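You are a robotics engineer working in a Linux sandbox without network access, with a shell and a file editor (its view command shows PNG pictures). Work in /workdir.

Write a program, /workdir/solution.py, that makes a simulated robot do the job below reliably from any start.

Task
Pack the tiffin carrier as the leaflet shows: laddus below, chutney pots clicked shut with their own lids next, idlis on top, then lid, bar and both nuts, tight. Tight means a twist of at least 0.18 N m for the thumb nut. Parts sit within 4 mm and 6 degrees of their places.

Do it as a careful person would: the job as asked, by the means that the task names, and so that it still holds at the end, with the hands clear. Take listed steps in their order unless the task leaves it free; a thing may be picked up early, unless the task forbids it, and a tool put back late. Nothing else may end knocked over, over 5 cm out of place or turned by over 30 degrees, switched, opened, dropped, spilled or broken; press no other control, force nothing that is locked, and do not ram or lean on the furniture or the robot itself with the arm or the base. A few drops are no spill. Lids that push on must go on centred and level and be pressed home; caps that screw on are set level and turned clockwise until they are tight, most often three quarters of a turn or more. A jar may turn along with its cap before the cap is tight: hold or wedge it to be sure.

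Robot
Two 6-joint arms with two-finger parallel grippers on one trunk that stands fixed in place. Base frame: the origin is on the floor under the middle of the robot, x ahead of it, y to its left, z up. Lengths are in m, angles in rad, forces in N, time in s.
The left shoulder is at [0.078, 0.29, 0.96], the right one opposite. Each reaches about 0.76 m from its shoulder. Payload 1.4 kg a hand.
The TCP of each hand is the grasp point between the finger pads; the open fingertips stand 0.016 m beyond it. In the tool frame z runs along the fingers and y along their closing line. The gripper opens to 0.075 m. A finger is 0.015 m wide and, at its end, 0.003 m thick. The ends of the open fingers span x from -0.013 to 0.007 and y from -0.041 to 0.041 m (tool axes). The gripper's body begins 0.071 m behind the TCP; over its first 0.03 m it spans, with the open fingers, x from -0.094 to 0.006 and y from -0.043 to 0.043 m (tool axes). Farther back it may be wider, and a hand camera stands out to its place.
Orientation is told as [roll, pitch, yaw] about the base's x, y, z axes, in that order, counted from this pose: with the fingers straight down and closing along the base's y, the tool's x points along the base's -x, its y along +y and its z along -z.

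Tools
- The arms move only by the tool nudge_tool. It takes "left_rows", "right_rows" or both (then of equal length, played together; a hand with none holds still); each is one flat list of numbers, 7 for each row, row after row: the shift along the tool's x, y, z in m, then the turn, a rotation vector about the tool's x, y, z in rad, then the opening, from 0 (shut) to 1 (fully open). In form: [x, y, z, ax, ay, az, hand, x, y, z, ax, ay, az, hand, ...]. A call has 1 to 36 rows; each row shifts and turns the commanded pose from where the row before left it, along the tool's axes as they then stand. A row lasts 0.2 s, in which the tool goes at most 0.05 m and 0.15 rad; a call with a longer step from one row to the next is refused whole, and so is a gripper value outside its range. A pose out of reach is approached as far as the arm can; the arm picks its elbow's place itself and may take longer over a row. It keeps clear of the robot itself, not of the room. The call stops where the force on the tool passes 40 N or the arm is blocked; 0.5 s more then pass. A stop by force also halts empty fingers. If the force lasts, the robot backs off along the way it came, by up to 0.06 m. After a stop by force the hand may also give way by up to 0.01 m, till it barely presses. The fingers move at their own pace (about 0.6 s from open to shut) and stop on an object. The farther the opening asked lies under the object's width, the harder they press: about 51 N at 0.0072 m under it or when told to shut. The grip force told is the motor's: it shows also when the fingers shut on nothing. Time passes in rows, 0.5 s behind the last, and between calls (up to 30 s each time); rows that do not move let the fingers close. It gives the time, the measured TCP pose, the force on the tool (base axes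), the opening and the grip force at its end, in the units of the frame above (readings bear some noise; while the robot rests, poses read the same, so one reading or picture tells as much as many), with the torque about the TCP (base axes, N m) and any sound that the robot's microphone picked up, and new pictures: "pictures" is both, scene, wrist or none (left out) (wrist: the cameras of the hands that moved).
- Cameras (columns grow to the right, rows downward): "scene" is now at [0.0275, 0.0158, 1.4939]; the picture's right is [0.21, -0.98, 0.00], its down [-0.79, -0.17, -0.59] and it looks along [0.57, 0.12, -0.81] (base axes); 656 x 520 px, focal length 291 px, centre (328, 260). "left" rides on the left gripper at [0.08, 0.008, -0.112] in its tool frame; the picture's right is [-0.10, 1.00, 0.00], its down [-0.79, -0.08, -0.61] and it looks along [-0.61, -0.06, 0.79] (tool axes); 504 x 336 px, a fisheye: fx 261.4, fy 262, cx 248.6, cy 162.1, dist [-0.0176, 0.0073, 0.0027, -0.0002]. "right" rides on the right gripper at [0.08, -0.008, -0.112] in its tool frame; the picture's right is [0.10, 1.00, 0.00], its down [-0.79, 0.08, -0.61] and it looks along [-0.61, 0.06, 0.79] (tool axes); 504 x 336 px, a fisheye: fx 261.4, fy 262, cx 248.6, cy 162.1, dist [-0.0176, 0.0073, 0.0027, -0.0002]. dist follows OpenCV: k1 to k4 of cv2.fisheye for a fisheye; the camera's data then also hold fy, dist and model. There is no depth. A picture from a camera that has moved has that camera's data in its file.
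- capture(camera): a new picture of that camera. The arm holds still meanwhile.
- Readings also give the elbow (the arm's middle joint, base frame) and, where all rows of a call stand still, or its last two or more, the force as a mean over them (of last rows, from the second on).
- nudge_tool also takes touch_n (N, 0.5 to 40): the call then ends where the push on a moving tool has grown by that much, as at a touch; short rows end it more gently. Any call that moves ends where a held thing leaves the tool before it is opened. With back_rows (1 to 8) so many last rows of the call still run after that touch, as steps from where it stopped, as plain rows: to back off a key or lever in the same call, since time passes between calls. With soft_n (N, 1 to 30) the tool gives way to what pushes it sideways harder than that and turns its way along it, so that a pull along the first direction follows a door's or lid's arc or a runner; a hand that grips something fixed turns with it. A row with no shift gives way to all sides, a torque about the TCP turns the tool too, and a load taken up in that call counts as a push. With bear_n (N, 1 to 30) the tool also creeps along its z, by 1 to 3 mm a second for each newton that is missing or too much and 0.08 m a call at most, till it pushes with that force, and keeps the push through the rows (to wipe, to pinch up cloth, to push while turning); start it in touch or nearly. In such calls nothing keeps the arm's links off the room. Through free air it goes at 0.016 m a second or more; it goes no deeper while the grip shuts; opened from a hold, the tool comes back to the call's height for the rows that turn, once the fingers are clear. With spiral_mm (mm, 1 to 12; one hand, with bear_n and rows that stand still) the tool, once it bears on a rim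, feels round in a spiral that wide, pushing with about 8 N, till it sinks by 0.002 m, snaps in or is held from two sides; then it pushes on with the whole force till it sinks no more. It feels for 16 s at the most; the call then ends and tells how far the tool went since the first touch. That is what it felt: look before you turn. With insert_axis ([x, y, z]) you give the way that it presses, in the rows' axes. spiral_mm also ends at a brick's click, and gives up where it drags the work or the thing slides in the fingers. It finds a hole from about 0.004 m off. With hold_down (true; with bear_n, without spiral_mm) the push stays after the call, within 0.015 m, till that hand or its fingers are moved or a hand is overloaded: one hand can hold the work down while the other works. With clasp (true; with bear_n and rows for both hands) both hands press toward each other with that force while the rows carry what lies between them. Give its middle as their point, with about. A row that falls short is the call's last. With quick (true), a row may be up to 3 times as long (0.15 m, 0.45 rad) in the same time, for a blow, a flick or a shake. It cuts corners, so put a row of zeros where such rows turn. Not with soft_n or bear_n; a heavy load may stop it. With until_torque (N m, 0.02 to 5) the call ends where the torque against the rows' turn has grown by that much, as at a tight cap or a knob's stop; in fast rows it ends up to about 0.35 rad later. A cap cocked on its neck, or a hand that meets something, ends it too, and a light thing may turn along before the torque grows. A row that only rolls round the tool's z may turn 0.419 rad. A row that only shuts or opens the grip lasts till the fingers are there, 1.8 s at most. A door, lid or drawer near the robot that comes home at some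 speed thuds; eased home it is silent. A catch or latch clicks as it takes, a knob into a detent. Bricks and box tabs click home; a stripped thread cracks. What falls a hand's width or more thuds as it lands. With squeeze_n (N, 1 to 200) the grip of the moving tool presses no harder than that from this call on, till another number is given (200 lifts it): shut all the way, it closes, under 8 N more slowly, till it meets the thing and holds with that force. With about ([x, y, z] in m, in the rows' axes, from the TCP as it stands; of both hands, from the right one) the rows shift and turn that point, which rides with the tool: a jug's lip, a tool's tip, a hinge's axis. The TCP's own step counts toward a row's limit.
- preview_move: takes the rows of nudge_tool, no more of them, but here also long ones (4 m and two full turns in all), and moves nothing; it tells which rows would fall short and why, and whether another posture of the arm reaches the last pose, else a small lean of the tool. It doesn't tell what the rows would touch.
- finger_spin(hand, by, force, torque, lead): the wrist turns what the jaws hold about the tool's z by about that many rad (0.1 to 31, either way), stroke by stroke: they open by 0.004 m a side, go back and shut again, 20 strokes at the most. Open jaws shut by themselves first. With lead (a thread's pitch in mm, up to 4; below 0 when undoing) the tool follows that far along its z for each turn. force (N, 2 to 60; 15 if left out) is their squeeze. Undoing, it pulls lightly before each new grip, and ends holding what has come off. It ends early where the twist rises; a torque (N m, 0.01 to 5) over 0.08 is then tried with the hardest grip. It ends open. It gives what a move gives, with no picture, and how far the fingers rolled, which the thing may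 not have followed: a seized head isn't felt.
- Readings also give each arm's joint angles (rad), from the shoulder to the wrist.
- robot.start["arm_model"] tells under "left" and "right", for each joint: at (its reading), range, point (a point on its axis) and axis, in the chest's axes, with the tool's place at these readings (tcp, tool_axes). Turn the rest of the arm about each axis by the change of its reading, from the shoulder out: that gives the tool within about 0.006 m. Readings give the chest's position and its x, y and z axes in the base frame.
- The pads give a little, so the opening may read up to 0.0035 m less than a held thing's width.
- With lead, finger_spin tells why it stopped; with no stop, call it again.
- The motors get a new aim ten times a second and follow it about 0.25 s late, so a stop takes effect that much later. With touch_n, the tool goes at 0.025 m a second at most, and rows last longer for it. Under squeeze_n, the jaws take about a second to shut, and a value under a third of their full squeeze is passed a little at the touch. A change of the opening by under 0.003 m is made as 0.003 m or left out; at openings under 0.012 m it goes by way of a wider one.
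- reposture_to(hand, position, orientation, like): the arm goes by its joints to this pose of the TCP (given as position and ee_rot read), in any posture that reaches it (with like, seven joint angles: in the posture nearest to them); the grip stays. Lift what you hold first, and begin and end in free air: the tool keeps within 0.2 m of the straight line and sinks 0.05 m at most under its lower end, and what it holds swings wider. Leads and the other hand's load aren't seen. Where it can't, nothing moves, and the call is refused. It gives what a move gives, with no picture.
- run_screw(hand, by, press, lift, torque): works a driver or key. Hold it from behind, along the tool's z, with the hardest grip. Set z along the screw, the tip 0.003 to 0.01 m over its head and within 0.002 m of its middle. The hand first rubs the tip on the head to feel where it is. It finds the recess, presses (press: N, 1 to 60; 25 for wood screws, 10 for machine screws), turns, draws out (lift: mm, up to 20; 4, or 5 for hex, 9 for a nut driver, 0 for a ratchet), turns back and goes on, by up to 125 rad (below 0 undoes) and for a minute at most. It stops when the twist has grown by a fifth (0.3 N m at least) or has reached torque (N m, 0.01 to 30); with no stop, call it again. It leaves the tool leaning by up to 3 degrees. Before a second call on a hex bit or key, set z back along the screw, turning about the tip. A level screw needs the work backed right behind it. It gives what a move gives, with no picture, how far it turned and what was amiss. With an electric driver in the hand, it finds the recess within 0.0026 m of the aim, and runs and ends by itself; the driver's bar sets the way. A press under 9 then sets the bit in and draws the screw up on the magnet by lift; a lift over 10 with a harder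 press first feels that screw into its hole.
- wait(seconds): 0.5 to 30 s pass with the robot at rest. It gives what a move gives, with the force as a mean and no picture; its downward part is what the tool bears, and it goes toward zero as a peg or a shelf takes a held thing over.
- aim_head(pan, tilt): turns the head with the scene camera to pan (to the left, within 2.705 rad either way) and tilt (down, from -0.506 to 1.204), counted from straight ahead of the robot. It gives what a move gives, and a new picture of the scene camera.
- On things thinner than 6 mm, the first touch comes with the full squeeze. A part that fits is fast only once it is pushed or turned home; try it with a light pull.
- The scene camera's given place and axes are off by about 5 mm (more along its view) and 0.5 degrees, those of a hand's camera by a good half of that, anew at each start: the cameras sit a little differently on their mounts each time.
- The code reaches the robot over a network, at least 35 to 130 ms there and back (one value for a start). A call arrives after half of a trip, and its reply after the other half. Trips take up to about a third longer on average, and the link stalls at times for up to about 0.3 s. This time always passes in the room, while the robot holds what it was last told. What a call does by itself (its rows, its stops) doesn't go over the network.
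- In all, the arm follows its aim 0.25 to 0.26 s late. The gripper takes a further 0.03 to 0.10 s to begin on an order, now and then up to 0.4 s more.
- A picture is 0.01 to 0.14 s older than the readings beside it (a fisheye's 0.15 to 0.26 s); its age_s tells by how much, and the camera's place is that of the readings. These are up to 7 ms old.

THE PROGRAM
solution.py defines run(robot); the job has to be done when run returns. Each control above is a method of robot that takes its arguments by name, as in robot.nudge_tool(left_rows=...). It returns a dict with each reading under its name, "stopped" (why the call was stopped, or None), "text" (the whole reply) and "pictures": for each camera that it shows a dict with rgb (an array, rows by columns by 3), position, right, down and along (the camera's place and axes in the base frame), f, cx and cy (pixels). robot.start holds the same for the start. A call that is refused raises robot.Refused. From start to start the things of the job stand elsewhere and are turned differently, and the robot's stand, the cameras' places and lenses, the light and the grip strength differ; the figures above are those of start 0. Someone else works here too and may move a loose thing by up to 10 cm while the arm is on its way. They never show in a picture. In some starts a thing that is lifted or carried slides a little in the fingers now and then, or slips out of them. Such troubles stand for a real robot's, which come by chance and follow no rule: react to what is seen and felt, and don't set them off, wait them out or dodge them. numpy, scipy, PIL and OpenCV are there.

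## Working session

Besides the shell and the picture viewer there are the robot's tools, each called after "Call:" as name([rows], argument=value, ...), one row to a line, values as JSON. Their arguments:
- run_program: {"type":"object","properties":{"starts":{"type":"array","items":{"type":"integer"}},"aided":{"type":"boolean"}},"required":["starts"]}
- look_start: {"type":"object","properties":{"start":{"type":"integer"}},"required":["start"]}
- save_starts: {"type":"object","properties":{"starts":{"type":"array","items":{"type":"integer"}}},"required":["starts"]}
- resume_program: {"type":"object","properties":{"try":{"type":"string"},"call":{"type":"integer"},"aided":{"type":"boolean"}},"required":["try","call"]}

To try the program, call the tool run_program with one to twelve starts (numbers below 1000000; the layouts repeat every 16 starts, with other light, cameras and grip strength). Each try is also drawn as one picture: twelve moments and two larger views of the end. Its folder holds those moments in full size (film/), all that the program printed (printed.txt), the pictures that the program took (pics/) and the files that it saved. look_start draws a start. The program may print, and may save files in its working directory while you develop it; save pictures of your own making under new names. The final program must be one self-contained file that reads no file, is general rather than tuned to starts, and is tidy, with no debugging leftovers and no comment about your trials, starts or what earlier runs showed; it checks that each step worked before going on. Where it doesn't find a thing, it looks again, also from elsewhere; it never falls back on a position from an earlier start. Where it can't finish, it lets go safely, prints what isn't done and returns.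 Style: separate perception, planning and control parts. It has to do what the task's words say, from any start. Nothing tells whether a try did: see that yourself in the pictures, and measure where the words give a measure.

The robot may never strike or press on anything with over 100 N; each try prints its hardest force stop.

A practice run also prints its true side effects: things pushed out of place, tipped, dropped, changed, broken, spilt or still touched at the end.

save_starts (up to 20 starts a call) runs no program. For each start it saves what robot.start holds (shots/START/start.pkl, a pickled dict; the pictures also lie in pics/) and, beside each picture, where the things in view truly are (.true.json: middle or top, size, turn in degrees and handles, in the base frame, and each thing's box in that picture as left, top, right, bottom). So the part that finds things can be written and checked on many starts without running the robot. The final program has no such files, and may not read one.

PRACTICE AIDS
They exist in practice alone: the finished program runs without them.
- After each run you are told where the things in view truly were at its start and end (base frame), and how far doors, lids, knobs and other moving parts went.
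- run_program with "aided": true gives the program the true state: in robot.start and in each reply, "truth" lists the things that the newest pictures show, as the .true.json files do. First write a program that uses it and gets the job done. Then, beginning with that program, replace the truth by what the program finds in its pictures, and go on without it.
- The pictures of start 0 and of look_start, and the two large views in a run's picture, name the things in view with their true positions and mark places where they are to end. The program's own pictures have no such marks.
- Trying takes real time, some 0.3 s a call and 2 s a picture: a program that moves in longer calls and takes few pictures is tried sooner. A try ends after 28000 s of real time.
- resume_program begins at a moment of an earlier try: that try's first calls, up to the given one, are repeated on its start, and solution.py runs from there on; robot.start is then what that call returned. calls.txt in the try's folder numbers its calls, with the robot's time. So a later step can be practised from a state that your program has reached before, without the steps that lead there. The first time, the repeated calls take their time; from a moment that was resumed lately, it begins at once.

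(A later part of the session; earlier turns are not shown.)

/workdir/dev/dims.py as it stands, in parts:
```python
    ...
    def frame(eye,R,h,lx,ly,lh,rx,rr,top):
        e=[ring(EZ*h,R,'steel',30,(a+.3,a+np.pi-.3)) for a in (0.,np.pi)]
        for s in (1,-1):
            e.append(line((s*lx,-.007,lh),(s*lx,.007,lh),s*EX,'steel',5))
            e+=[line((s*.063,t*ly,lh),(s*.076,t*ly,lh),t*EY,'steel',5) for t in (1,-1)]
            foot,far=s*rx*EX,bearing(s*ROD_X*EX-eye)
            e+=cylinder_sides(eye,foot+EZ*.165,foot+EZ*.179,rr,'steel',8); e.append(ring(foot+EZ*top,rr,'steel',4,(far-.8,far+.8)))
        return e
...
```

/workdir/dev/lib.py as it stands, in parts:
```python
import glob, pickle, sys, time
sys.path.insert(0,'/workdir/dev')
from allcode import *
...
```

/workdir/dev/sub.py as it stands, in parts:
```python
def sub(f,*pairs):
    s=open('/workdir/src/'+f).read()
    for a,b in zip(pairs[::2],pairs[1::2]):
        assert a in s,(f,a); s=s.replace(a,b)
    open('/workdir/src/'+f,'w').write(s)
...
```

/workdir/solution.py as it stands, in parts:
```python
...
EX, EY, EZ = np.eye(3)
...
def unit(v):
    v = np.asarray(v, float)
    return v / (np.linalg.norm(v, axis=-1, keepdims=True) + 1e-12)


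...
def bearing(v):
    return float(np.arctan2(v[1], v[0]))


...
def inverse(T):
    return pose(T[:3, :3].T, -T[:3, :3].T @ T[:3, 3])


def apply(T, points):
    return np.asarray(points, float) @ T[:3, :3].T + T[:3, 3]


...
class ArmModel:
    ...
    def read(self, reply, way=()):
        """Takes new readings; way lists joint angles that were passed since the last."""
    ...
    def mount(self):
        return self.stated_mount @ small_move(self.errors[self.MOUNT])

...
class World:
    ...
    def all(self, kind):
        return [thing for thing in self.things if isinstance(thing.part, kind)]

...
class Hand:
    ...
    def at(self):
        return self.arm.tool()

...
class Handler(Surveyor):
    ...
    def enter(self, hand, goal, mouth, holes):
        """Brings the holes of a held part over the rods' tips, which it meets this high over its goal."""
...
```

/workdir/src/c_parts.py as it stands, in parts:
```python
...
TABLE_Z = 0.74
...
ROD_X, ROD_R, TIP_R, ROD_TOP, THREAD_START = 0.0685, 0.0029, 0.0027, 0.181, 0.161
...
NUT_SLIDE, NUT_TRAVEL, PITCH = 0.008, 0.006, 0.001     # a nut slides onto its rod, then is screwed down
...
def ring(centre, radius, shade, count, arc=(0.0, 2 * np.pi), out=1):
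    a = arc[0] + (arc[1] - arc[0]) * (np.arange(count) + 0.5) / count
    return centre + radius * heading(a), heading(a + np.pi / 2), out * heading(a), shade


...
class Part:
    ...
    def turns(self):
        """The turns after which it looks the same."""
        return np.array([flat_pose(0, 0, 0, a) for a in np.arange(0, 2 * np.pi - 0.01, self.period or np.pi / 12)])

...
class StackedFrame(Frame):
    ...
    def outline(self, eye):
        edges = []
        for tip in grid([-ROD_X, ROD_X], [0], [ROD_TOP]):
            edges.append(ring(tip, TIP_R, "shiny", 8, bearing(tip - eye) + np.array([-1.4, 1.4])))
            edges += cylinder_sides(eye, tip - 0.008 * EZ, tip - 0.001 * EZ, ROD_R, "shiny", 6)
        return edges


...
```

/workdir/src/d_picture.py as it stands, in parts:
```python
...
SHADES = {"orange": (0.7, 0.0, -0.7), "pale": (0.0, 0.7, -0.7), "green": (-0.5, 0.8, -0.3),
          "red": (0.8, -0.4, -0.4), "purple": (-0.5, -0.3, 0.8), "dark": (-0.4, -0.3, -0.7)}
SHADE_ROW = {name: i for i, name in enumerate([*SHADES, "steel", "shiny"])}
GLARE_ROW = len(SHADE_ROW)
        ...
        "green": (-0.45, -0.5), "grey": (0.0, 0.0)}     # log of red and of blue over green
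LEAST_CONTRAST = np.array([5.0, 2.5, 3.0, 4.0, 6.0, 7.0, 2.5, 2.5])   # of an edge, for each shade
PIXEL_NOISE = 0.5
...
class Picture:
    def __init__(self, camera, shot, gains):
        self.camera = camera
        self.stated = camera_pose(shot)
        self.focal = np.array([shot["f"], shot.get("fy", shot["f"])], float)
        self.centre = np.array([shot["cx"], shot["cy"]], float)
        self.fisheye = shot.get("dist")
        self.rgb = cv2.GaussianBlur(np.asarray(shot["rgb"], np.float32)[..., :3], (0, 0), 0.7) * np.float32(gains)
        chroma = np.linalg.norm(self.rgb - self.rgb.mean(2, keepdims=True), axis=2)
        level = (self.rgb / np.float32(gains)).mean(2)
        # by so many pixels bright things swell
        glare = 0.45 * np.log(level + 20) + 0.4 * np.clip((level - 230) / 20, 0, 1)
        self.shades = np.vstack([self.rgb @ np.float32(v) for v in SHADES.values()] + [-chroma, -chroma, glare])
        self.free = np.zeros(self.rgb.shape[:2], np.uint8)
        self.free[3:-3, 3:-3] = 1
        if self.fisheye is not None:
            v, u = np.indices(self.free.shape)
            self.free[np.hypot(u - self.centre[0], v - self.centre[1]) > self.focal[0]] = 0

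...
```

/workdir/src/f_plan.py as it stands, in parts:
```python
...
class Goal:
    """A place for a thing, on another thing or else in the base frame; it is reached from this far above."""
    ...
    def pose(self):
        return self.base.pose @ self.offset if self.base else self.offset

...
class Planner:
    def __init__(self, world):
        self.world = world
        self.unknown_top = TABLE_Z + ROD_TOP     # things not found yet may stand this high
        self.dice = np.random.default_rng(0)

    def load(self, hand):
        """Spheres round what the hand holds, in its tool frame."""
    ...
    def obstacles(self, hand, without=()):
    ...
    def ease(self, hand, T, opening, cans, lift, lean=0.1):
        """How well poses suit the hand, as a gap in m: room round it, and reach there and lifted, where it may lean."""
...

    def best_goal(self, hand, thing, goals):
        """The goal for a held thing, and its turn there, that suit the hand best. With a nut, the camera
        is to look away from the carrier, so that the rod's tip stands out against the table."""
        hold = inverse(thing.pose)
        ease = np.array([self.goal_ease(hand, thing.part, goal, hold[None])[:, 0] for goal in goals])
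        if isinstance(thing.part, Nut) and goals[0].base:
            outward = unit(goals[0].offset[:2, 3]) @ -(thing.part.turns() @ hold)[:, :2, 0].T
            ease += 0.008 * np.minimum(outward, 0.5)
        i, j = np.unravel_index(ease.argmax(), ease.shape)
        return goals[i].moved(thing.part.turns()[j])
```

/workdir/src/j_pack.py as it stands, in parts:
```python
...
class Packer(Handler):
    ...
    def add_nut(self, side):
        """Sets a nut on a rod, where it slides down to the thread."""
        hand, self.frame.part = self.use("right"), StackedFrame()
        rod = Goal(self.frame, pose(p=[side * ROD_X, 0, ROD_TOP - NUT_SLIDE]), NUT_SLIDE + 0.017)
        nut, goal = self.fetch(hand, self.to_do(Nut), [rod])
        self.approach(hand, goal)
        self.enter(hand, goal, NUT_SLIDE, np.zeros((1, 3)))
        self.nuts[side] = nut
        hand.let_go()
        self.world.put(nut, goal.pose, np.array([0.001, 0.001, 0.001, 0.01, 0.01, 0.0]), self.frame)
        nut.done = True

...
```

```bash
cd /workdir && export OMP_NUM_THREADS=1 OPENBLAS_NUM_THREADS=1 && python3 - <<'E'
import sys; sys.path.insert(0,'/workdir/dev')
from sub import *
sub('d_picture.py','enumerate([*SHADES, "steel", "shiny"])}','enumerate([*SHADES, "steel", "shiny", "dazzling"])}',
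 '7.0, 2.5, 2.5])   # of an edge','7.0, 2.5, 2.5, 2.5])   # of an edge',
 '+ [-chroma, -chroma, glare])','+ [-chroma] * 3 + [glare])')
sub('c_parts.py','ring(tip, TIP_R, "shiny", 8,','ring(tip, TIP_R, "dazzling", 7,','ROD_R, "shiny", 6)','ROD_R, "shiny", 8)')
sub('f_plan.py','''        self.dice = np.random.default_rng(0)

    def load''','''        self.rod_views = []                      # the ways in which the camera has looked at a rod
        self.dice = np.random.default_rng(0)

    def load''',
'''    def best_goal(self, hand, thing, goals):
        """The goal for a held thing, and its turn there, that suit the hand best. With a nut, the camera
        is to look away from the carrier, so that the rod's tip stands out against the table."""
''','''    def sight_of_rod(self, goal, holds):
        """How well the camera shows a rod from these holds, as a gap in m. It is to look away from the carrier
        and from the robot, so that the tip stands out against the table, and a new way at each try."""
        views = -(goal.pose @ holds)[:, :3, 0]
        outward = views @ goal.pose[:3, :2] @ unit(goal.offset[:2, 3])
        used = sum(views @ view > 0.94 for view in self.rod_views)
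        return 0.008 * np.minimum(outward, 0.5) + 0.012 * np.minimum(views[:, 0], 0.2) - 0.003 * used

    def best_goal(self, hand, thing, goals):
        """The goal for a held thing, and its turn there, that suit the hand best."""
''',
'''            outward = unit(goals[0].offset[:2, 3]) @ -(thing.part.turns() @ hold)[:, :2, 0].T
            ease += 0.008 * np.minimum(outward, 0.5)
''','''            ease += self.sight_of_rod(goals[0], thing.part.turns() @ hold)
''')
sub('j_pack.py','''        self.enter(hand, goal, NUT_SLIDE,''','''        self.planner.rod_views.append(-hand.at[:3, 0])
        self.enter(hand, goal, NUT_SLIDE,''')
E
./build.sh dev steps; cp dev/sol_v1.py solution.py
cat > dev/nutturn.py <<'E'
exec(open('/workdir/dev/lib.py').read())
for f in sorted(glob.glob('/tmp/ne/*.pkl')):
    w,seq=pickle.load(open(f,'rb')); frame=w.all(Frame)[0]; nut=[t for t in w.things if t.holder][0]
    for h,x in w.arms.items(): x.q,x.side,x.opening=seq[-1][2][h]
    if f.endswith('22.pkl'): prev=[]
    P=Planner(w); P.unknown_top=TABLE_Z; P.rod_views=list(prev)
    side=1 if f.endswith('22.pkl') else -1
    goal=Goal(frame,pose(p=[side*ROD_X,0,ROD_TOP-NUT_SLIDE]),NUT_SLIDE+.017); hold=inverse(nut.pose); out=[]
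    for k in range(5):
        g=P.best_goal('right',nut,[goal]); T=g.pose@hold; P.rod_views.append(-T[:3,0])
        if k==0: prev=[-T[:3,0]]
        cam=(T@w.arms['right'].mount())[:3,3]+EZ*.023; tip=apply(frame.pose,[side*ROD_X,0,ROD_TOP]); land=tip+(tip-cam)*(ROD_TOP/(cam-tip)[2])
        e=P.ease('right',T[None],nut.part.width+nut.part.release,P.obstacles('right'),goal.lift,0.)[0]
        out.append('%4d e%.1f x%.2f'%(np.degrees(bearing(tip-cam)),e*1e3,land[0]))
    print(f[8:-4],'tip %.3f'%tip[0],' | '.join(out))
E
python3 dev/nutturn.py
```

```text
027_18_22 tip 0.410   14 e4.4 x0.62 |  -15 e3.2 x0.62 |  -45 e1.8 x0.56 |   44 e5.6 x0.57 |   14 e4.4 x0.62
027_18_23 tip 0.323   73 e6.0 x0.39 |   73 e6.0 x0.39 |  103 e6.5 x0.27 |   43 e5.0 x0.49 |   73 e6.0 x0.39
027_19_22 tip 0.318   72 e6.7 x0.38 |   72 e6.7 x0.38 |  102 e7.0 x0.27 |   42 e6.0 x0.47 |   72 e6.7 x0.38
027_19_23 tip 0.407   13 e5.6 x0.61 |  -16 e4.6 x0.60 |  -46 e3.8 x0.55 |   43 e6.4 x0.56 |   13 e5.6 x0.61
027_20_22 tip 0.329   72 e6.7 x0.39 |   72 e6.7 x0.39 |  102 e7.0 x0.29 |   42 e5.9 x0.48 |   72 e6.7 x0.39
027_20_23 tip 0.418   14 e5.5 x0.62 |  -15 e4.6 x0.61 |  -45 e3.8 x0.56 |   44 e6.4 x0.56 |   14 e5.5 x0.62
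027_21_22 tip 0.319   70 e5.9 x0.40 |  100 e6.4 x0.27 |   70 e5.9 x0.40 |   40 e4.9 x0.50 |  100 e6.4 x0.27
027_21_23 tip 0.402   10 e4.5 x0.64 |  -19 e3.3 x0.63 |  -49 e2.5 x0.56 |   40 e5.6 x0.59 |   10 e4.5 x0.64
027_23_22 tip 0.316   81 e6.5 x0.35 |   81 e6.5 x0.35 |   51 e5.7 x0.44 |  111 e6.9 x0.24 |   81 e6.5 x0.35
027_23_23 tip 0.418   21 e5.3 x0.60 |   -8 e4.3 x0.61 |   51 e6.2 x0.54 |  -38 e2.1 x0.57 |   21 e5.3 x0.60
027_24_22 tip 0.318   77 e6.7 x0.36 |   77 e6.7 x0.36 |  107 e7.0 x0.26 |   47 e6.0 x0.46 |   77 e6.7 x0.36
027_24_23 tip 0.411   17 e4.6 x0.62 |  -27 e4.2 x0.60 |  -57 e1.8 x0.53 |   47 e5.3 x0.56 |   17 e4.6 x0.62
027_32_22 tip 0.361   82 e5.0 x0.40 |   82 e5.0 x0.40 |   52 e4.5 x0.53 |   82 e5.0 x0.40 |   52 e4.5 x0.53
027_32_23 tip 0.465   23 e2.6 x0.79 |   53 e4.4 x0.67 |   23 e2.6 x0.79 |   53 e4.4 x0.67 |   23 e2.6 x0.79
028_33_22 tip 0.212   77 e6.3 x0.26 |  107 e6.9 x0.15 |   77 e6.3 x0.26 |  107 e6.9 x0.15 |   77 e6.3 x0.26
028_33_23 tip 0.332   34 e5.6 x0.50 |    4 e4.7 x0.53 |  -25 e2.5 x0.51 |   34 e5.6 x0.50 |    4 e4.7 x0.53
028_34_22 tip 0.403   14 e4.6 x0.63 |  -15 e3.4 x0.63 |  -45 e2.5 x0.57 |   44 e5.7 x0.57 |   14 e4.6 x0.63
028_34_23 tip 0.311   75 e5.9 x0.37 |   75 e5.9 x0.37 |  105 e6.5 x0.25 |   45 e5.0 x0.48 |   75 e5.9 x0.37
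028_35_22 tip 0.314   72 e6.6 x0.37 |   72 e6.6 x0.37 |  102 e7.0 x0.27 |   42 e5.8 x0.46 |   72 e6.6 x0.37
028_35_23 tip 0.398   13 e5.5 x0.59 |  -16 e4.5 x0.59 |  -46 e3.7 x0.54 |   43 e6.4 x0.54 |   13 e5.5 x0.59
028_36_22 tip 0.407   12 e5.5 x0.60 |  -17 e4.5 x0.60 |  -47 e3.8 x0.54 |   42 e6.4 x0.55 |   12 e5.5 x0.60
028_36_23 tip 0.320   72 e6.6 x0.38 |   72 e6.6 x0.38 |  102 e7.0 x0.28 |   42 e5.9 x0.47 |   72 e6.6 x0.38
028_37_22 tip 0.324   70 e6.0 x0.41 |  100 e6.5 x0.28 |   70 e6.0 x0.41 |   40 e5.0 x0.52 |  100 e6.5 x0.28
028_37_23 tip 0.409   10 e4.5 x0.66 |  -19 e3.3 x0.65 |  -49 e2.5 x0.57 |   40 e5.7 x0.60 |   10 e4.5 x0.66
028_38_22 tip 0.426    6 e2.4 x0.78 |  -23 e0.5 x0.76 |   36 e4.3 x0.71 |  -53 e-0.2 x0.64 |    6 e2.4 x0.78
028_38_23 tip 0.348   67 e4.7 x0.47 |   67 e4.7 x0.47 |   97 e3.7 x0.31 |   37 e4.3 x0.59 |   67 e4.7 x0.47
028_39_22 tip 0.309   86 e6.6 x0.32 |   86 e6.6 x0.32 |   56 e6.0 x0.42 |  116 e6.9 x0.22 |   86 e6.6 x0.32
028_39_23 tip 0.420   26 e4.5 x0.60 |  -18 e4.0 x0.61 |   56 e5.2 x0.53 |   26 e4.5 x0.60 |  -18 e4.0 x0.61
028_40_22 tip 0.285   82 e6.8 x0.31 |   82 e6.8 x0.31 |   52 e6.1 x0.41 |  112 e7.0 x0.21 |   82 e6.8 x0.31
028_40_23 tip 0.393   25 e5.8 x0.57 |   -4 e4.8 x0.59 |  -34 e4.0 x0.56 |   55 e6.6 x0.51 |   25 e5.8 x0.57
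028_41_22 tip 0.383   27 e5.7 x0.56 |   -2 e4.7 x0.59 |   57 e6.5 x0.49 |   27 e5.7 x0.56 |   -2 e4.7 x0.59
028_41_23 tip 0.271   87 e6.7 x0.28 |   57 e6.1 x0.38 |   87 e6.7 x0.28 |  117 e7.1 x0.18 |   57 e6.1 x0.38
028_43_22 tip 0.371   34 e5.6 x0.54 |    4 e4.6 x0.57 |   64 e6.4 x0.46 |   34 e5.6 x0.54 |    4 e4.6 x0.57
028_43_23 tip 0.253   79 e6.4 x0.29 |  109 e6.9 x0.19 |   79 e6.4 x0.29 |  109 e6.9 x0.19 |   79 e6.4 x0.29
030_45_22 tip 0.379   29 e5.5 x0.55 |    0 e2.7 x0.58 |   59 e6.4 x0.48 |   29 e5.5 x0.55 |    0 e2.7 x0.58
030_45_23 tip 0.264   89 e6.6 x0.27 |   59 e5.9 x0.36 |   89 e6.6 x0.27 |   59 e5.9 x0.36 |   89 e6.6 x0.27
030_48_22 tip 0.354   74 e5.3 x0.43 |   74 e5.3 x0.43 |   44 e4.2 x0.55 |   74 e5.3 x0.43 |   44 e4.2 x0.55
030_48_23 tip 0.447   16 e3.5 x0.72 |   46 e4.9 x0.64 |   16 e3.5 x0.72 |   46 e4.9 x0.64 |   16 e3.5 x0.72
030_56_22 tip 0.306   81 e6.8 x0.33 |   81 e6.8 x0.33 |   51 e6.1 x0.43 |  111 e7.1 x0.23 |   81 e6.8 x0.33
030_56_23 tip 0.407   22 e5.9 x0.59 |   -7 e5.0 x0.60 |  -37 e4.1 x0.57 |   52 e6.7 x0.53 |   22 e5.9 x0.59
030_61_22 tip 0.378   31 e5.4 x0.55 |    1 e2.9 x0.57 |   61 e6.3 x0.47 |   31 e5.4 x0.55 |    1 e2.9 x0.57
030_61_23 tip 0.263   91 e6.6 x0.26 |   61 e5.9 x0.36 |   91 e6.6 x0.26 |   61 e5.9 x0.36 |   91 e6.6 x0.26
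```

```bash
cd /workdir && export OMP_NUM_THREADS=1 OPENBLAS_NUM_THREADS=1 && python3 - <<'E'
import sys; sys.path.insert(0,'/workdir/dev')
from sub import *
sub('f_plan.py','0.012 * np.minimum(views[:, 0], 0.2) - 0.003 * used','0.014 * np.minimum(views[:, 0], 0.2) - 0.005 * used')
E
./build.sh dev steps; python3 dev/nutturn.py | cut -c1-120 | awk 'NR%3==0'; cat src/g_control.py
```

```text
027_19_22 tip 0.318   72 e6.7 x0.38 |  102 e7.0 x0.27 |   42 e6.0 x0.47 |   72 e6.7 x0.38 |   12 e5.0 x0.52
027_20_23 tip 0.418   14 e5.5 x0.62 |  -15 e4.6 x0.61 |  -45 e3.8 x0.56 |   44 e6.4 x0.56 |   14 e5.5 x0.62
027_23_22 tip 0.316   81 e6.5 x0.35 |   51 e5.7 x0.44 |   81 e6.5 x0.35 |  111 e6.9 x0.24 |   21 e4.8 x0.51
027_24_23 tip 0.411   17 e4.6 x0.62 |  -27 e4.2 x0.60 |  -57 e1.8 x0.53 |   47 e5.3 x0.56 |   17 e4.6 x0.62
028_33_22 tip 0.212   77 e6.3 x0.26 |  107 e6.9 x0.15 |   77 e6.3 x0.26 |  107 e6.9 x0.15 |  137 e6.9 x0.06
028_34_23 tip 0.311   75 e5.9 x0.37 |   45 e5.0 x0.48 |  105 e6.5 x0.25 |   75 e5.9 x0.37 |   45 e5.0 x0.48
028_36_22 tip 0.407   12 e5.5 x0.60 |  -17 e4.5 x0.60 |  -47 e3.8 x0.54 |   42 e6.4 x0.55 |   12 e5.5 x0.60
028_37_23 tip 0.409   10 e4.5 x0.66 |  -19 e3.3 x0.65 |  -49 e2.5 x0.57 |   40 e5.7 x0.60 |   10 e4.5 x0.66
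028_39_22 tip 0.309   86 e6.6 x0.32 |   56 e6.0 x0.42 |   86 e6.6 x0.32 |  116 e6.9 x0.22 |   26 e5.0 x0.49
028_40_23 tip 0.393   25 e5.8 x0.57 |   -4 e4.8 x0.59 |  -34 e4.0 x0.56 |   55 e6.6 x0.51 |   25 e5.8 x0.57
028_43_22 tip 0.371   34 e5.6 x0.54 |    4 e4.6 x0.57 |   64 e6.4 x0.46 |   34 e5.6 x0.54 |    4 e4.6 x0.57
030_45_23 tip 0.264   74 e6.3 x0.32 |  104 e6.8 x0.22 |   74 e6.3 x0.32 |  104 e6.8 x0.22 |   44 e5.4 x0.40
030_56_22 tip 0.306   81 e6.8 x0.33 |   51 e6.1 x0.43 |   81 e6.8 x0.33 |  111 e7.1 x0.23 |   21 e5.2 x0.49
030_61_23 tip 0.263   76 e6.3 x0.31 |  106 e6.9 x0.21 |   76 e6.3 x0.31 |  106 e6.9 x0.21 |   46 e5.4 x0.40
# =====================================================================================
# Control. The joints are soft and stick: long moves lead each joint by its friction,
# and the last millimetre is made with short pulses.
# =====================================================================================

STIFFNESS = np.array([80.0, 80.0, 80.0, 10.0, 10.0, 10.0])
LAG = np.array([0.0, 0.0, 0.0, 0.08, 0.08, 0.08])
ROW_TIME, MOST_ROWS, ROW_DIGITS = 0.2, 36, 4
ROW_STEP = np.array([0.046, 0.138])     # the longest shift and turn in one row
JOINT_SETS = grid(*[[0, 1]] * 6)[1:]


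class Friction:
    """Learns for each joint how far its aim must lead it: a bias, and a band to either side."""

    def __init__(self, kin):
        self.kin = kin
        self.state = np.zeros((6, 2))
        self.doubt = np.tile(np.eye(2) * 0.005 ** 2, (6, 1, 1))
        self.stick = np.zeros((6, 3))       # what a pulse needs on top of that, by its direction

    def band(self, q):
        torques = np.abs(self.kin.weight_torques(q))
        return np.array([0.008, 0.005, 0.010, 0.019, 0.019, 0.015]) + torques * [0, 0.0022, 0.001, 0.004, 0.004, 0]

    def lead(self, q, side):
        return self.state[:, 0] + side * (self.band(q) + self.state[:, 1])

    def pulse(self, q, step):
        side = np.sign(step)
        return self.lead(q, 1.1 * side) + side * self.stick[np.arange(6), side.astype(int)] + step / 0.9

    def learn_move(self, q, side, lead, travel):
        self.doubt += np.diag([(0.0003 + 0.002 * travel) ** 2, (0.0002 + 0.0015 * travel) ** 2])
        self.stick *= np.exp(-20 * travel)
        H = np.stack([np.ones(6), side], 1)
        spread = np.einsum("jab,jb->ja", self.doubt, H)
        gain = spread / ((spread * H).sum(1) + 0.002 ** 2)[:, None] * np.abs(side)[:, None]
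        self.state += gain * np.clip(lead - self.lead(q, side), -0.008, 0.008)[:, None]
        self.doubt -= gain[:, :, None] * spread[:, None, :]

    def learn_pulse(self, step, moved):
        side = np.sign(step)
        short = side * (step - moved)
        short = np.where(side * moved < 0.4 * np.abs(step), np.maximum(short, 0.0025), short)
        index = np.arange(6), side.astype(int)
        change = 0.55 * np.abs(side) * np.clip(short, -0.006, 0.006)
        self.stick[index] = np.clip(self.stick[index] + change, -0.012, 0.014)


class Tolerance:
    """How exactly a point that rides with the hand is to be placed."""

    def __init__(self, across, height, lean, yaw, down=-EZ):
        self.limits = np.array([across, across, height, lean, lean, yaw])
        self.weights = np.diag(1 / self.limits)
        self.weights[:2, 2] = down[:2] / across

    def along(self, down):
        """The same, for a point that will go on down at a slant."""
        return Tolerance(*self.limits[[0, 2, 3, 5]], down)

    def error(self, at, goal, point):
        shift = apply(goal, point) - apply(at, point)
        return self.weights @ np.r_[shift, turn_vector(goal[:3, :3] @ at[:3, :3].T)]

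    def allows(self, at, goal, point):
        error = self.error(at, goal, point)
        return max(np.hypot(*error[:2]), *np.abs(error[2:])) < 1


class Hand:
    def __init__(self, robot, world, planner, name):
        self.robot, self.world, self.planner, self.name = robot, world, planner, name
        self.arm = world.arms[name]
        self.friction = Friction(self.arm.kin)
        self.aim = self.arm.q       # joint angles of the commanded pose
        self.rounding = np.eye(4)   # by which the commanded pose differs from that of the aim
        self.in_step = False        # whether aim is known to be what the robot was told
        self.opening = MAX_OPENING  # as commanded
        self.squeeze = FULL_SQUEEZE
        self.reply = robot.start
        self.pinching = False       # whether the fingers are shut on something
        self.clicked = False        # whether a lid has been heard to snap shut
        self.way_out = None         # height to which the hand must rise before it goes anywhere else

    @property
    def at(self):
        return self.arm.tool()

    @property
    def width(self):
        return self.arm.opening

    @property
    def held(self):
        return next((thing for thing in self.world.things if thing.holder == self.name), None)

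    # ---- calls ----

    def take_readings(self, reply, way=()):
        self.reply = reply
        self.clicked |= "snap" in reply["text"]
        for name, arm in self.world.arms.items():
            arm.read(reply, way if name == self.name else ())

    def synchronise(self):
        """Makes the commanded pose a known one: where the hand is."""
        T = self.arm.kin.tool(self.arm.q)
        c = [float(v) for v in hand_coordinates(T)]
        self.aim, self.rounding = self.arm.q, np.eye(4)
        try:
            self.take_readings(self.robot.reposture_to(hand=self.name, position=c[:3], orientation=c[3:],
                                                       like=[float(v) for v in np.insert(self.arm.q, 2, 0.0)]))
            self.in_step = True
        except self.robot.Refused:
            self.in_step = False

    def in_rows(self, first, last):
        """Joint angles from the first to the last, with no more than a row's step from each to the next."""
        count = 1
        while True:
            between = np.linspace(first, last, count + 1)
            T = self.arm.kin.tool(between)
            excess = np.max([gap(*pair) for pair in zip(T, T[1:])] / ROW_STEP)
            if excess < 1:
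                return between
            count = int(count * excess) + 1

    def send(self, aims, way=(), **options):
        """Plays joint aims, one a row. Raises a Setback if the robot stops short."""
        limits, rows, last, rounding = self.arm.kin.limits, [], self.aim, self.rounding
        for aim in np.clip(aims, limits[:, 0] + 0.003, limits[:, 1] - 0.003):
            between = self.in_rows(last, aim)
            T = self.arm.kin.tool(between)
            for before, after, passed in zip(T, T[1:], between[1:]):
                row = np.round(move_of(inverse(before @ rounding) @ after), ROW_DIGITS)
                rounding = inverse(after) @ before @ rounding @ small_move(row)
                rows.append((row, passed, rounding))
            last = aim
        batches = np.array_split(np.arange(len(rows)), (len(rows) - 1) // MOST_ROWS + 1)
        for batch in batches:
            flat = [float(v) for i in batch for v in (*rows[i][0], self.opening / MAX_OPENING)]
            try:
                reply = self.robot.nudge_tool(**{self.name + "_rows": flat}, **options)
            except self.robot.Refused as refusal:
                self.in_step = False
                raise Setback(f"the {self.name} hand's move was refused: {refusal}")
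            short = "out of reach" in reply["text"] or "commanded pose is now" in reply["text"]
            stopped = reply["stopped"] or short and "it fell short"
            self.take_readings(reply, way if batch is batches[-1] and not stopped else ())
            self.aim, self.rounding = rows[batch[-1]][1:]
            self.pinching = self.opening == 0 and self.width > 0.003
            if stopped:
                self.aim, self.in_step = self.arm.q, False
                raise Stopped(f"the {self.name} hand was stopped: {stopped}")
            if self.has_lost_load():
                raise Setback(f"the {self.held} slipped out of the {self.name} hand")

    # ---- moves ----

    def exert(self, q, force, point):
        """Lead of the joints with which a point of the hand pushes with a force."""
        T, P, A = self.arm.kin.chain(q)
        lever = (T[..., :3, :3] @ point + T[..., :3, 3])[..., None, :] - P
        return (np.cross(lever, force) * A).sum(-1) / STIFFNESS

    def bearing_load(self, q):
        """Lead of the joints that carries what the hand holds."""
        thing = self.held
        return self.exert(q, thing.part.weight * EZ, thing.pose[:3, 3]) if thing else 0 * q

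    def relaxed(self, q):
        """The aim at which no joint strains against its friction."""
        return q + self.friction.lead(q, 0) + self.bearing_load(q)

    def joint_way(self, poses):
        """The readings that take the real hand through poses."""
        arm, way, flank = self.arm, [self.arm.q], self.arm.side
        for T in poses:
            flank = arm.side_after(flank, arm.solve(T, flank) - way[-1])
            way.append(arm.solve(T, flank))
            if arm.kin.slack(way[-1]) < -0.07:
                raise Setback(f"the {self.name} hand cannot reach that far")
        return np.array(way)

    def follow(self, poses, free=True):
        """Takes the real hand through poses, one a row; free says that it touches nothing."""
        self.follow_joints(self.joint_way(poses), free)

    def aims_along(self, way):
        """A smoothed way, the side toward which each joint moves on it, and the aims that lead along it."""
        way = np.vstack([way, way[-1], way[-1]])
        way[1:-1] = (way[:-2] + 2 * way[1:-1] + way[2:]) / 4
        steps, sides = np.diff(way, axis=0), [np.zeros(6)]
        for before, step in zip([steps[0], *steps], steps):
            turning = (before * sides[-1] > 0.003) & (step * sides[-1] < 0)
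            sides.append(np.clip(sides[-1] + np.where(turning, 0, step / 0.0015), -1, 1))
        way, sides = way[1:], np.array(sides[1:])
        return way, sides, way + self.friction.lead(way, sides) + self.bearing_load(way) + LAG * steps / ROW_TIME

    def follow_joints(self, way, free=True):
        before, (way, sides, aims) = self.arm.q, self.aims_along(way)
        steps = np.diff(way, axis=0, prepend=[before])
        self.send(np.vstack([aims, aims[-1], self.relaxed(way[-1])]), way[:-4])
        steady = (np.abs(sides[-7:].sum(0)) == len(sides[-7:])) & (np.abs(steps[-8:].sum(0)) > 0.006) & free
        self.friction.learn_move(self.arm.q, sides[-1] * steady, aims[-1] - self.bearing_load(way[-1]) - self.arm.q,
                                 min(np.linalg.norm(way[-1] - before), 1.0))

    def go(self, goal, pace=0.028):
        """Goes to a pose by a clear way."""
        self.come_out()
        opening = max(self.width, self.opening)
        way = self.planner.route(self.name, self.arm.within_reach(goal), opening)
        self.follow(self.planner.timed(self.name, way, opening, pace))

    def straight(self, goal, pace=0.012, free=True):
        way = np.array([hand_coordinates(self.at), hand_coordinates(self.arm.within_reach(goal))])
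        self.follow(self.planner.timed(self.name, way, self.width, pace), free)

    def swing(self, point):
        """How a point of the hand moves with the shoulder's pitch."""
        T, P, A = self.arm.kin.chain(self.arm.q)
        return np.cross(A[1], apply(T, point) - P[1])

    def dip(self, depth, point):
        """Lowers a point of the hand by the shoulder alone, so that the other joints stay where they are."""
        steps = np.linspace(0, -depth / self.swing(point)[2], int(abs(depth) / 0.002) + 2)
        self.follow_joints(self.arm.q + steps[:, None] * np.eye(6)[1], False)

    def before_dip(self, goal, depth, point):
        """The pose from which a dip of this depth leads to a goal."""
        _, P, A = self.arm.kin.chain(self.arm.q)
        return turned_about(goal, P[1], A[1] * depth / self.swing(point)[2])

    def spin(self, angle, point, push=0.0, **options):
        """Turns the hand about the upright through one of its points, pushing down; it stays strained."""
        start, steps = self.at, np.r_[0.3, np.ones(int(abs(angle) / 0.125)), 0.5, 0.2]
        poses = [turned_about(start, apply(start, point), EZ * angle * t) for t in np.cumsum(steps) / steps.sum()]
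        way, _, aims = self.aims_along(self.joint_way(poses))
        self.send(aims + self.exert(way, -EZ * push, point), way[:-3], **options)

    def twist(self, point):
        """Clockwise torque of the motors about the upright through a point of the hand, their friction included."""
        lever = -self.at[:3, :3] @ point
        return self.reply[self.name + "_torque"][2] + np.cross(lever, self.reply[self.name + "_ft_force"])[2]

    def wind(self, point, step, count):
        """Turns clockwise about the upright through a point in small steps, and yields the twist after each."""
        start = self.at
        way = self.joint_way([turned_about(start, apply(start, point), -EZ * step * (i + 1)) for i in range(count)])
        for q in way[1:]:
            self.send([q + self.friction.lead(q, np.clip((q - way[0]) / 0.004, -1, 1))] * 2)
            yield self.twist(point)

    def relax(self):
        if not self.in_step:
            self.synchronise()
        self.send([self.relaxed(self.arm.q)])

    def pulse(self, step):
        """Moves joints by a few mrad; those whose step is zero stay put."""
        before = self.arm.q
        aim = before + self.friction.pulse(before, step) + self.bearing_load(before)
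        self.send([aim, aim, self.relaxed(before + step)])
        self.friction.learn_pulse(step, self.arm.q - before)

    def best_step(self, error, tolerance, point):
        """The pulse that leaves the least error, seeing that each joint that moves adds scatter."""
        arm = self.arm
        T, P, A = arm.kin.chain(arm.q)
        J = tolerance.weights @ np.vstack([np.cross(A, apply(T, point) - P).T, A.T])
        weights = (J ** 2).sum(0)
        Js = J * JOINT_SETS[:, None, :]
        steps = np.linalg.solve(Js.transpose(0, 2, 1) @ Js + np.diag(0.02 * weights), (error @ Js)[..., None])[..., 0]
        scatter = 0.0007 ** 2 * JOINT_SETS + (0.25 * steps) ** 2
        costs = ((error - steps @ J.T) ** 2).sum(1) + (weights * scatter).sum(1)
        step = np.clip(steps[costs.argmin()], -0.015, 0.015)
        return step + (arm.side_after(arm.side, np.sign(step)) - arm.side) * arm.errors[ArmModel.PLAY]

    def settle(self, goal, tolerance, point=np.zeros(3), tries=12):
        """Corrects the pose till a point of the hand is within the tolerance."""
        goal, stick, stuck = self.arm.within_reach(goal), self.friction.stick.copy(), 0
        while True:
            error = tolerance.error(self.at, goal, point)
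            if tolerance.allows(self.at, goal, point):
                return True
            if stuck == 2:
                self.friction.stick = stick
            if stuck == 2 or tries == 0:
                return False
            self.pulse(self.best_step(error, tolerance, point))
            left, tries = np.linalg.norm(tolerance.error(self.at, goal, point)), tries - 1
            stuck = stuck + 1 if left > max(0.8 * np.linalg.norm(error), 3) else 0

    def set_grip(self, opening, squeeze=FULL_SQUEEZE):
        if not self.in_step:
            self.synchronise()
        self.opening = float(np.clip(opening, 0.0, MAX_OPENING))
        options = {} if squeeze == self.squeeze else {"squeeze_n": squeeze}
        self.squeeze = squeeze
        self.send([self.aim] * 2, **options)

    def look(self, tries=1):
        picture = self.world.develop(self.name, self.robot.capture(camera=self.name)["pictures"][self.name])
        self.world.observe(picture, tries)
        return picture

    # ---- holding ----

    def bringing(self, T):
        """The pose of the hand that brings what it holds to T."""
        return T @ inverse(self.held.pose)

    def has_lost_load(self):
        return bool(self.held) and self.width < 0.4 * self.held.part.width

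    def grips(self, part):
        return max(part.width - 0.006, 0.4 * part.width) < self.width < part.width + 0.004

    def shut_on(self, thing, hold):
        """Shuts the fingers, which draws the thing to their middle."""
        self.set_grip(0.0, thing.part.squeeze)
        if not self.grips(thing.part):
            raise Setback(f"the {self.name} hand did not get hold of the {thing}")
        thing.home = thing.home if thing.packed else thing.pose
        thing.packed = isinstance(thing.part, Frame)
        self.world.hand_over(thing, self.name)
        thing.pose = shifted(thing.pose, -EY * (thing.pose @ hold)[1, 3])
        self.world.loosen([thing], np.array([0.0004, 0.001, 0.0004, 0.03, 0.015, 0.03]), self.at)

    def let_go(self):
        """Opens the fingers; where they are hemmed in, a little higher up, so that they do not wedge."""
        thing = self.held
        opening = max(self.width, thing.part.width) + thing.part.release
        self.world.hand_over(thing, None)
        self.relax()
        for _ in range(4):
            self.set_grip(opening, self.squeeze)
            if self.width > opening - 0.0007:
                return
            self.set_grip(min(self.width - 0.001, opening - 0.003), self.squeeze)
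            self.rise(0.004)

    def rise(self, height):
        self.straight(shifted(self.at, EZ * height))

    def come_out(self):
        """Lets go of what the fingers pinch but are not to carry, and rises from where they have reached into."""
        if not self.in_step:
            self.synchronise()
        if self.pinching and not self.held:
            self.relax()
            self.set_grip(self.width + 0.012, self.squeeze)
        if self.way_out is not None:
            self.rise(max(self.way_out - self.at[2, 3], 0.003))
            self.way_out = None

    def press(self, force, point):
        """Pushes down with a point of the hand and eases off again."""
        q, shares = self.arm.q, (0.15, 0.3, 0.5, 0.7, 0.85, 1, 1, 1, 0.6, 0.3, 0)
        self.send(self.relaxed(q) + np.outer(shares, self.exert(q, -EZ * force, point)))
```

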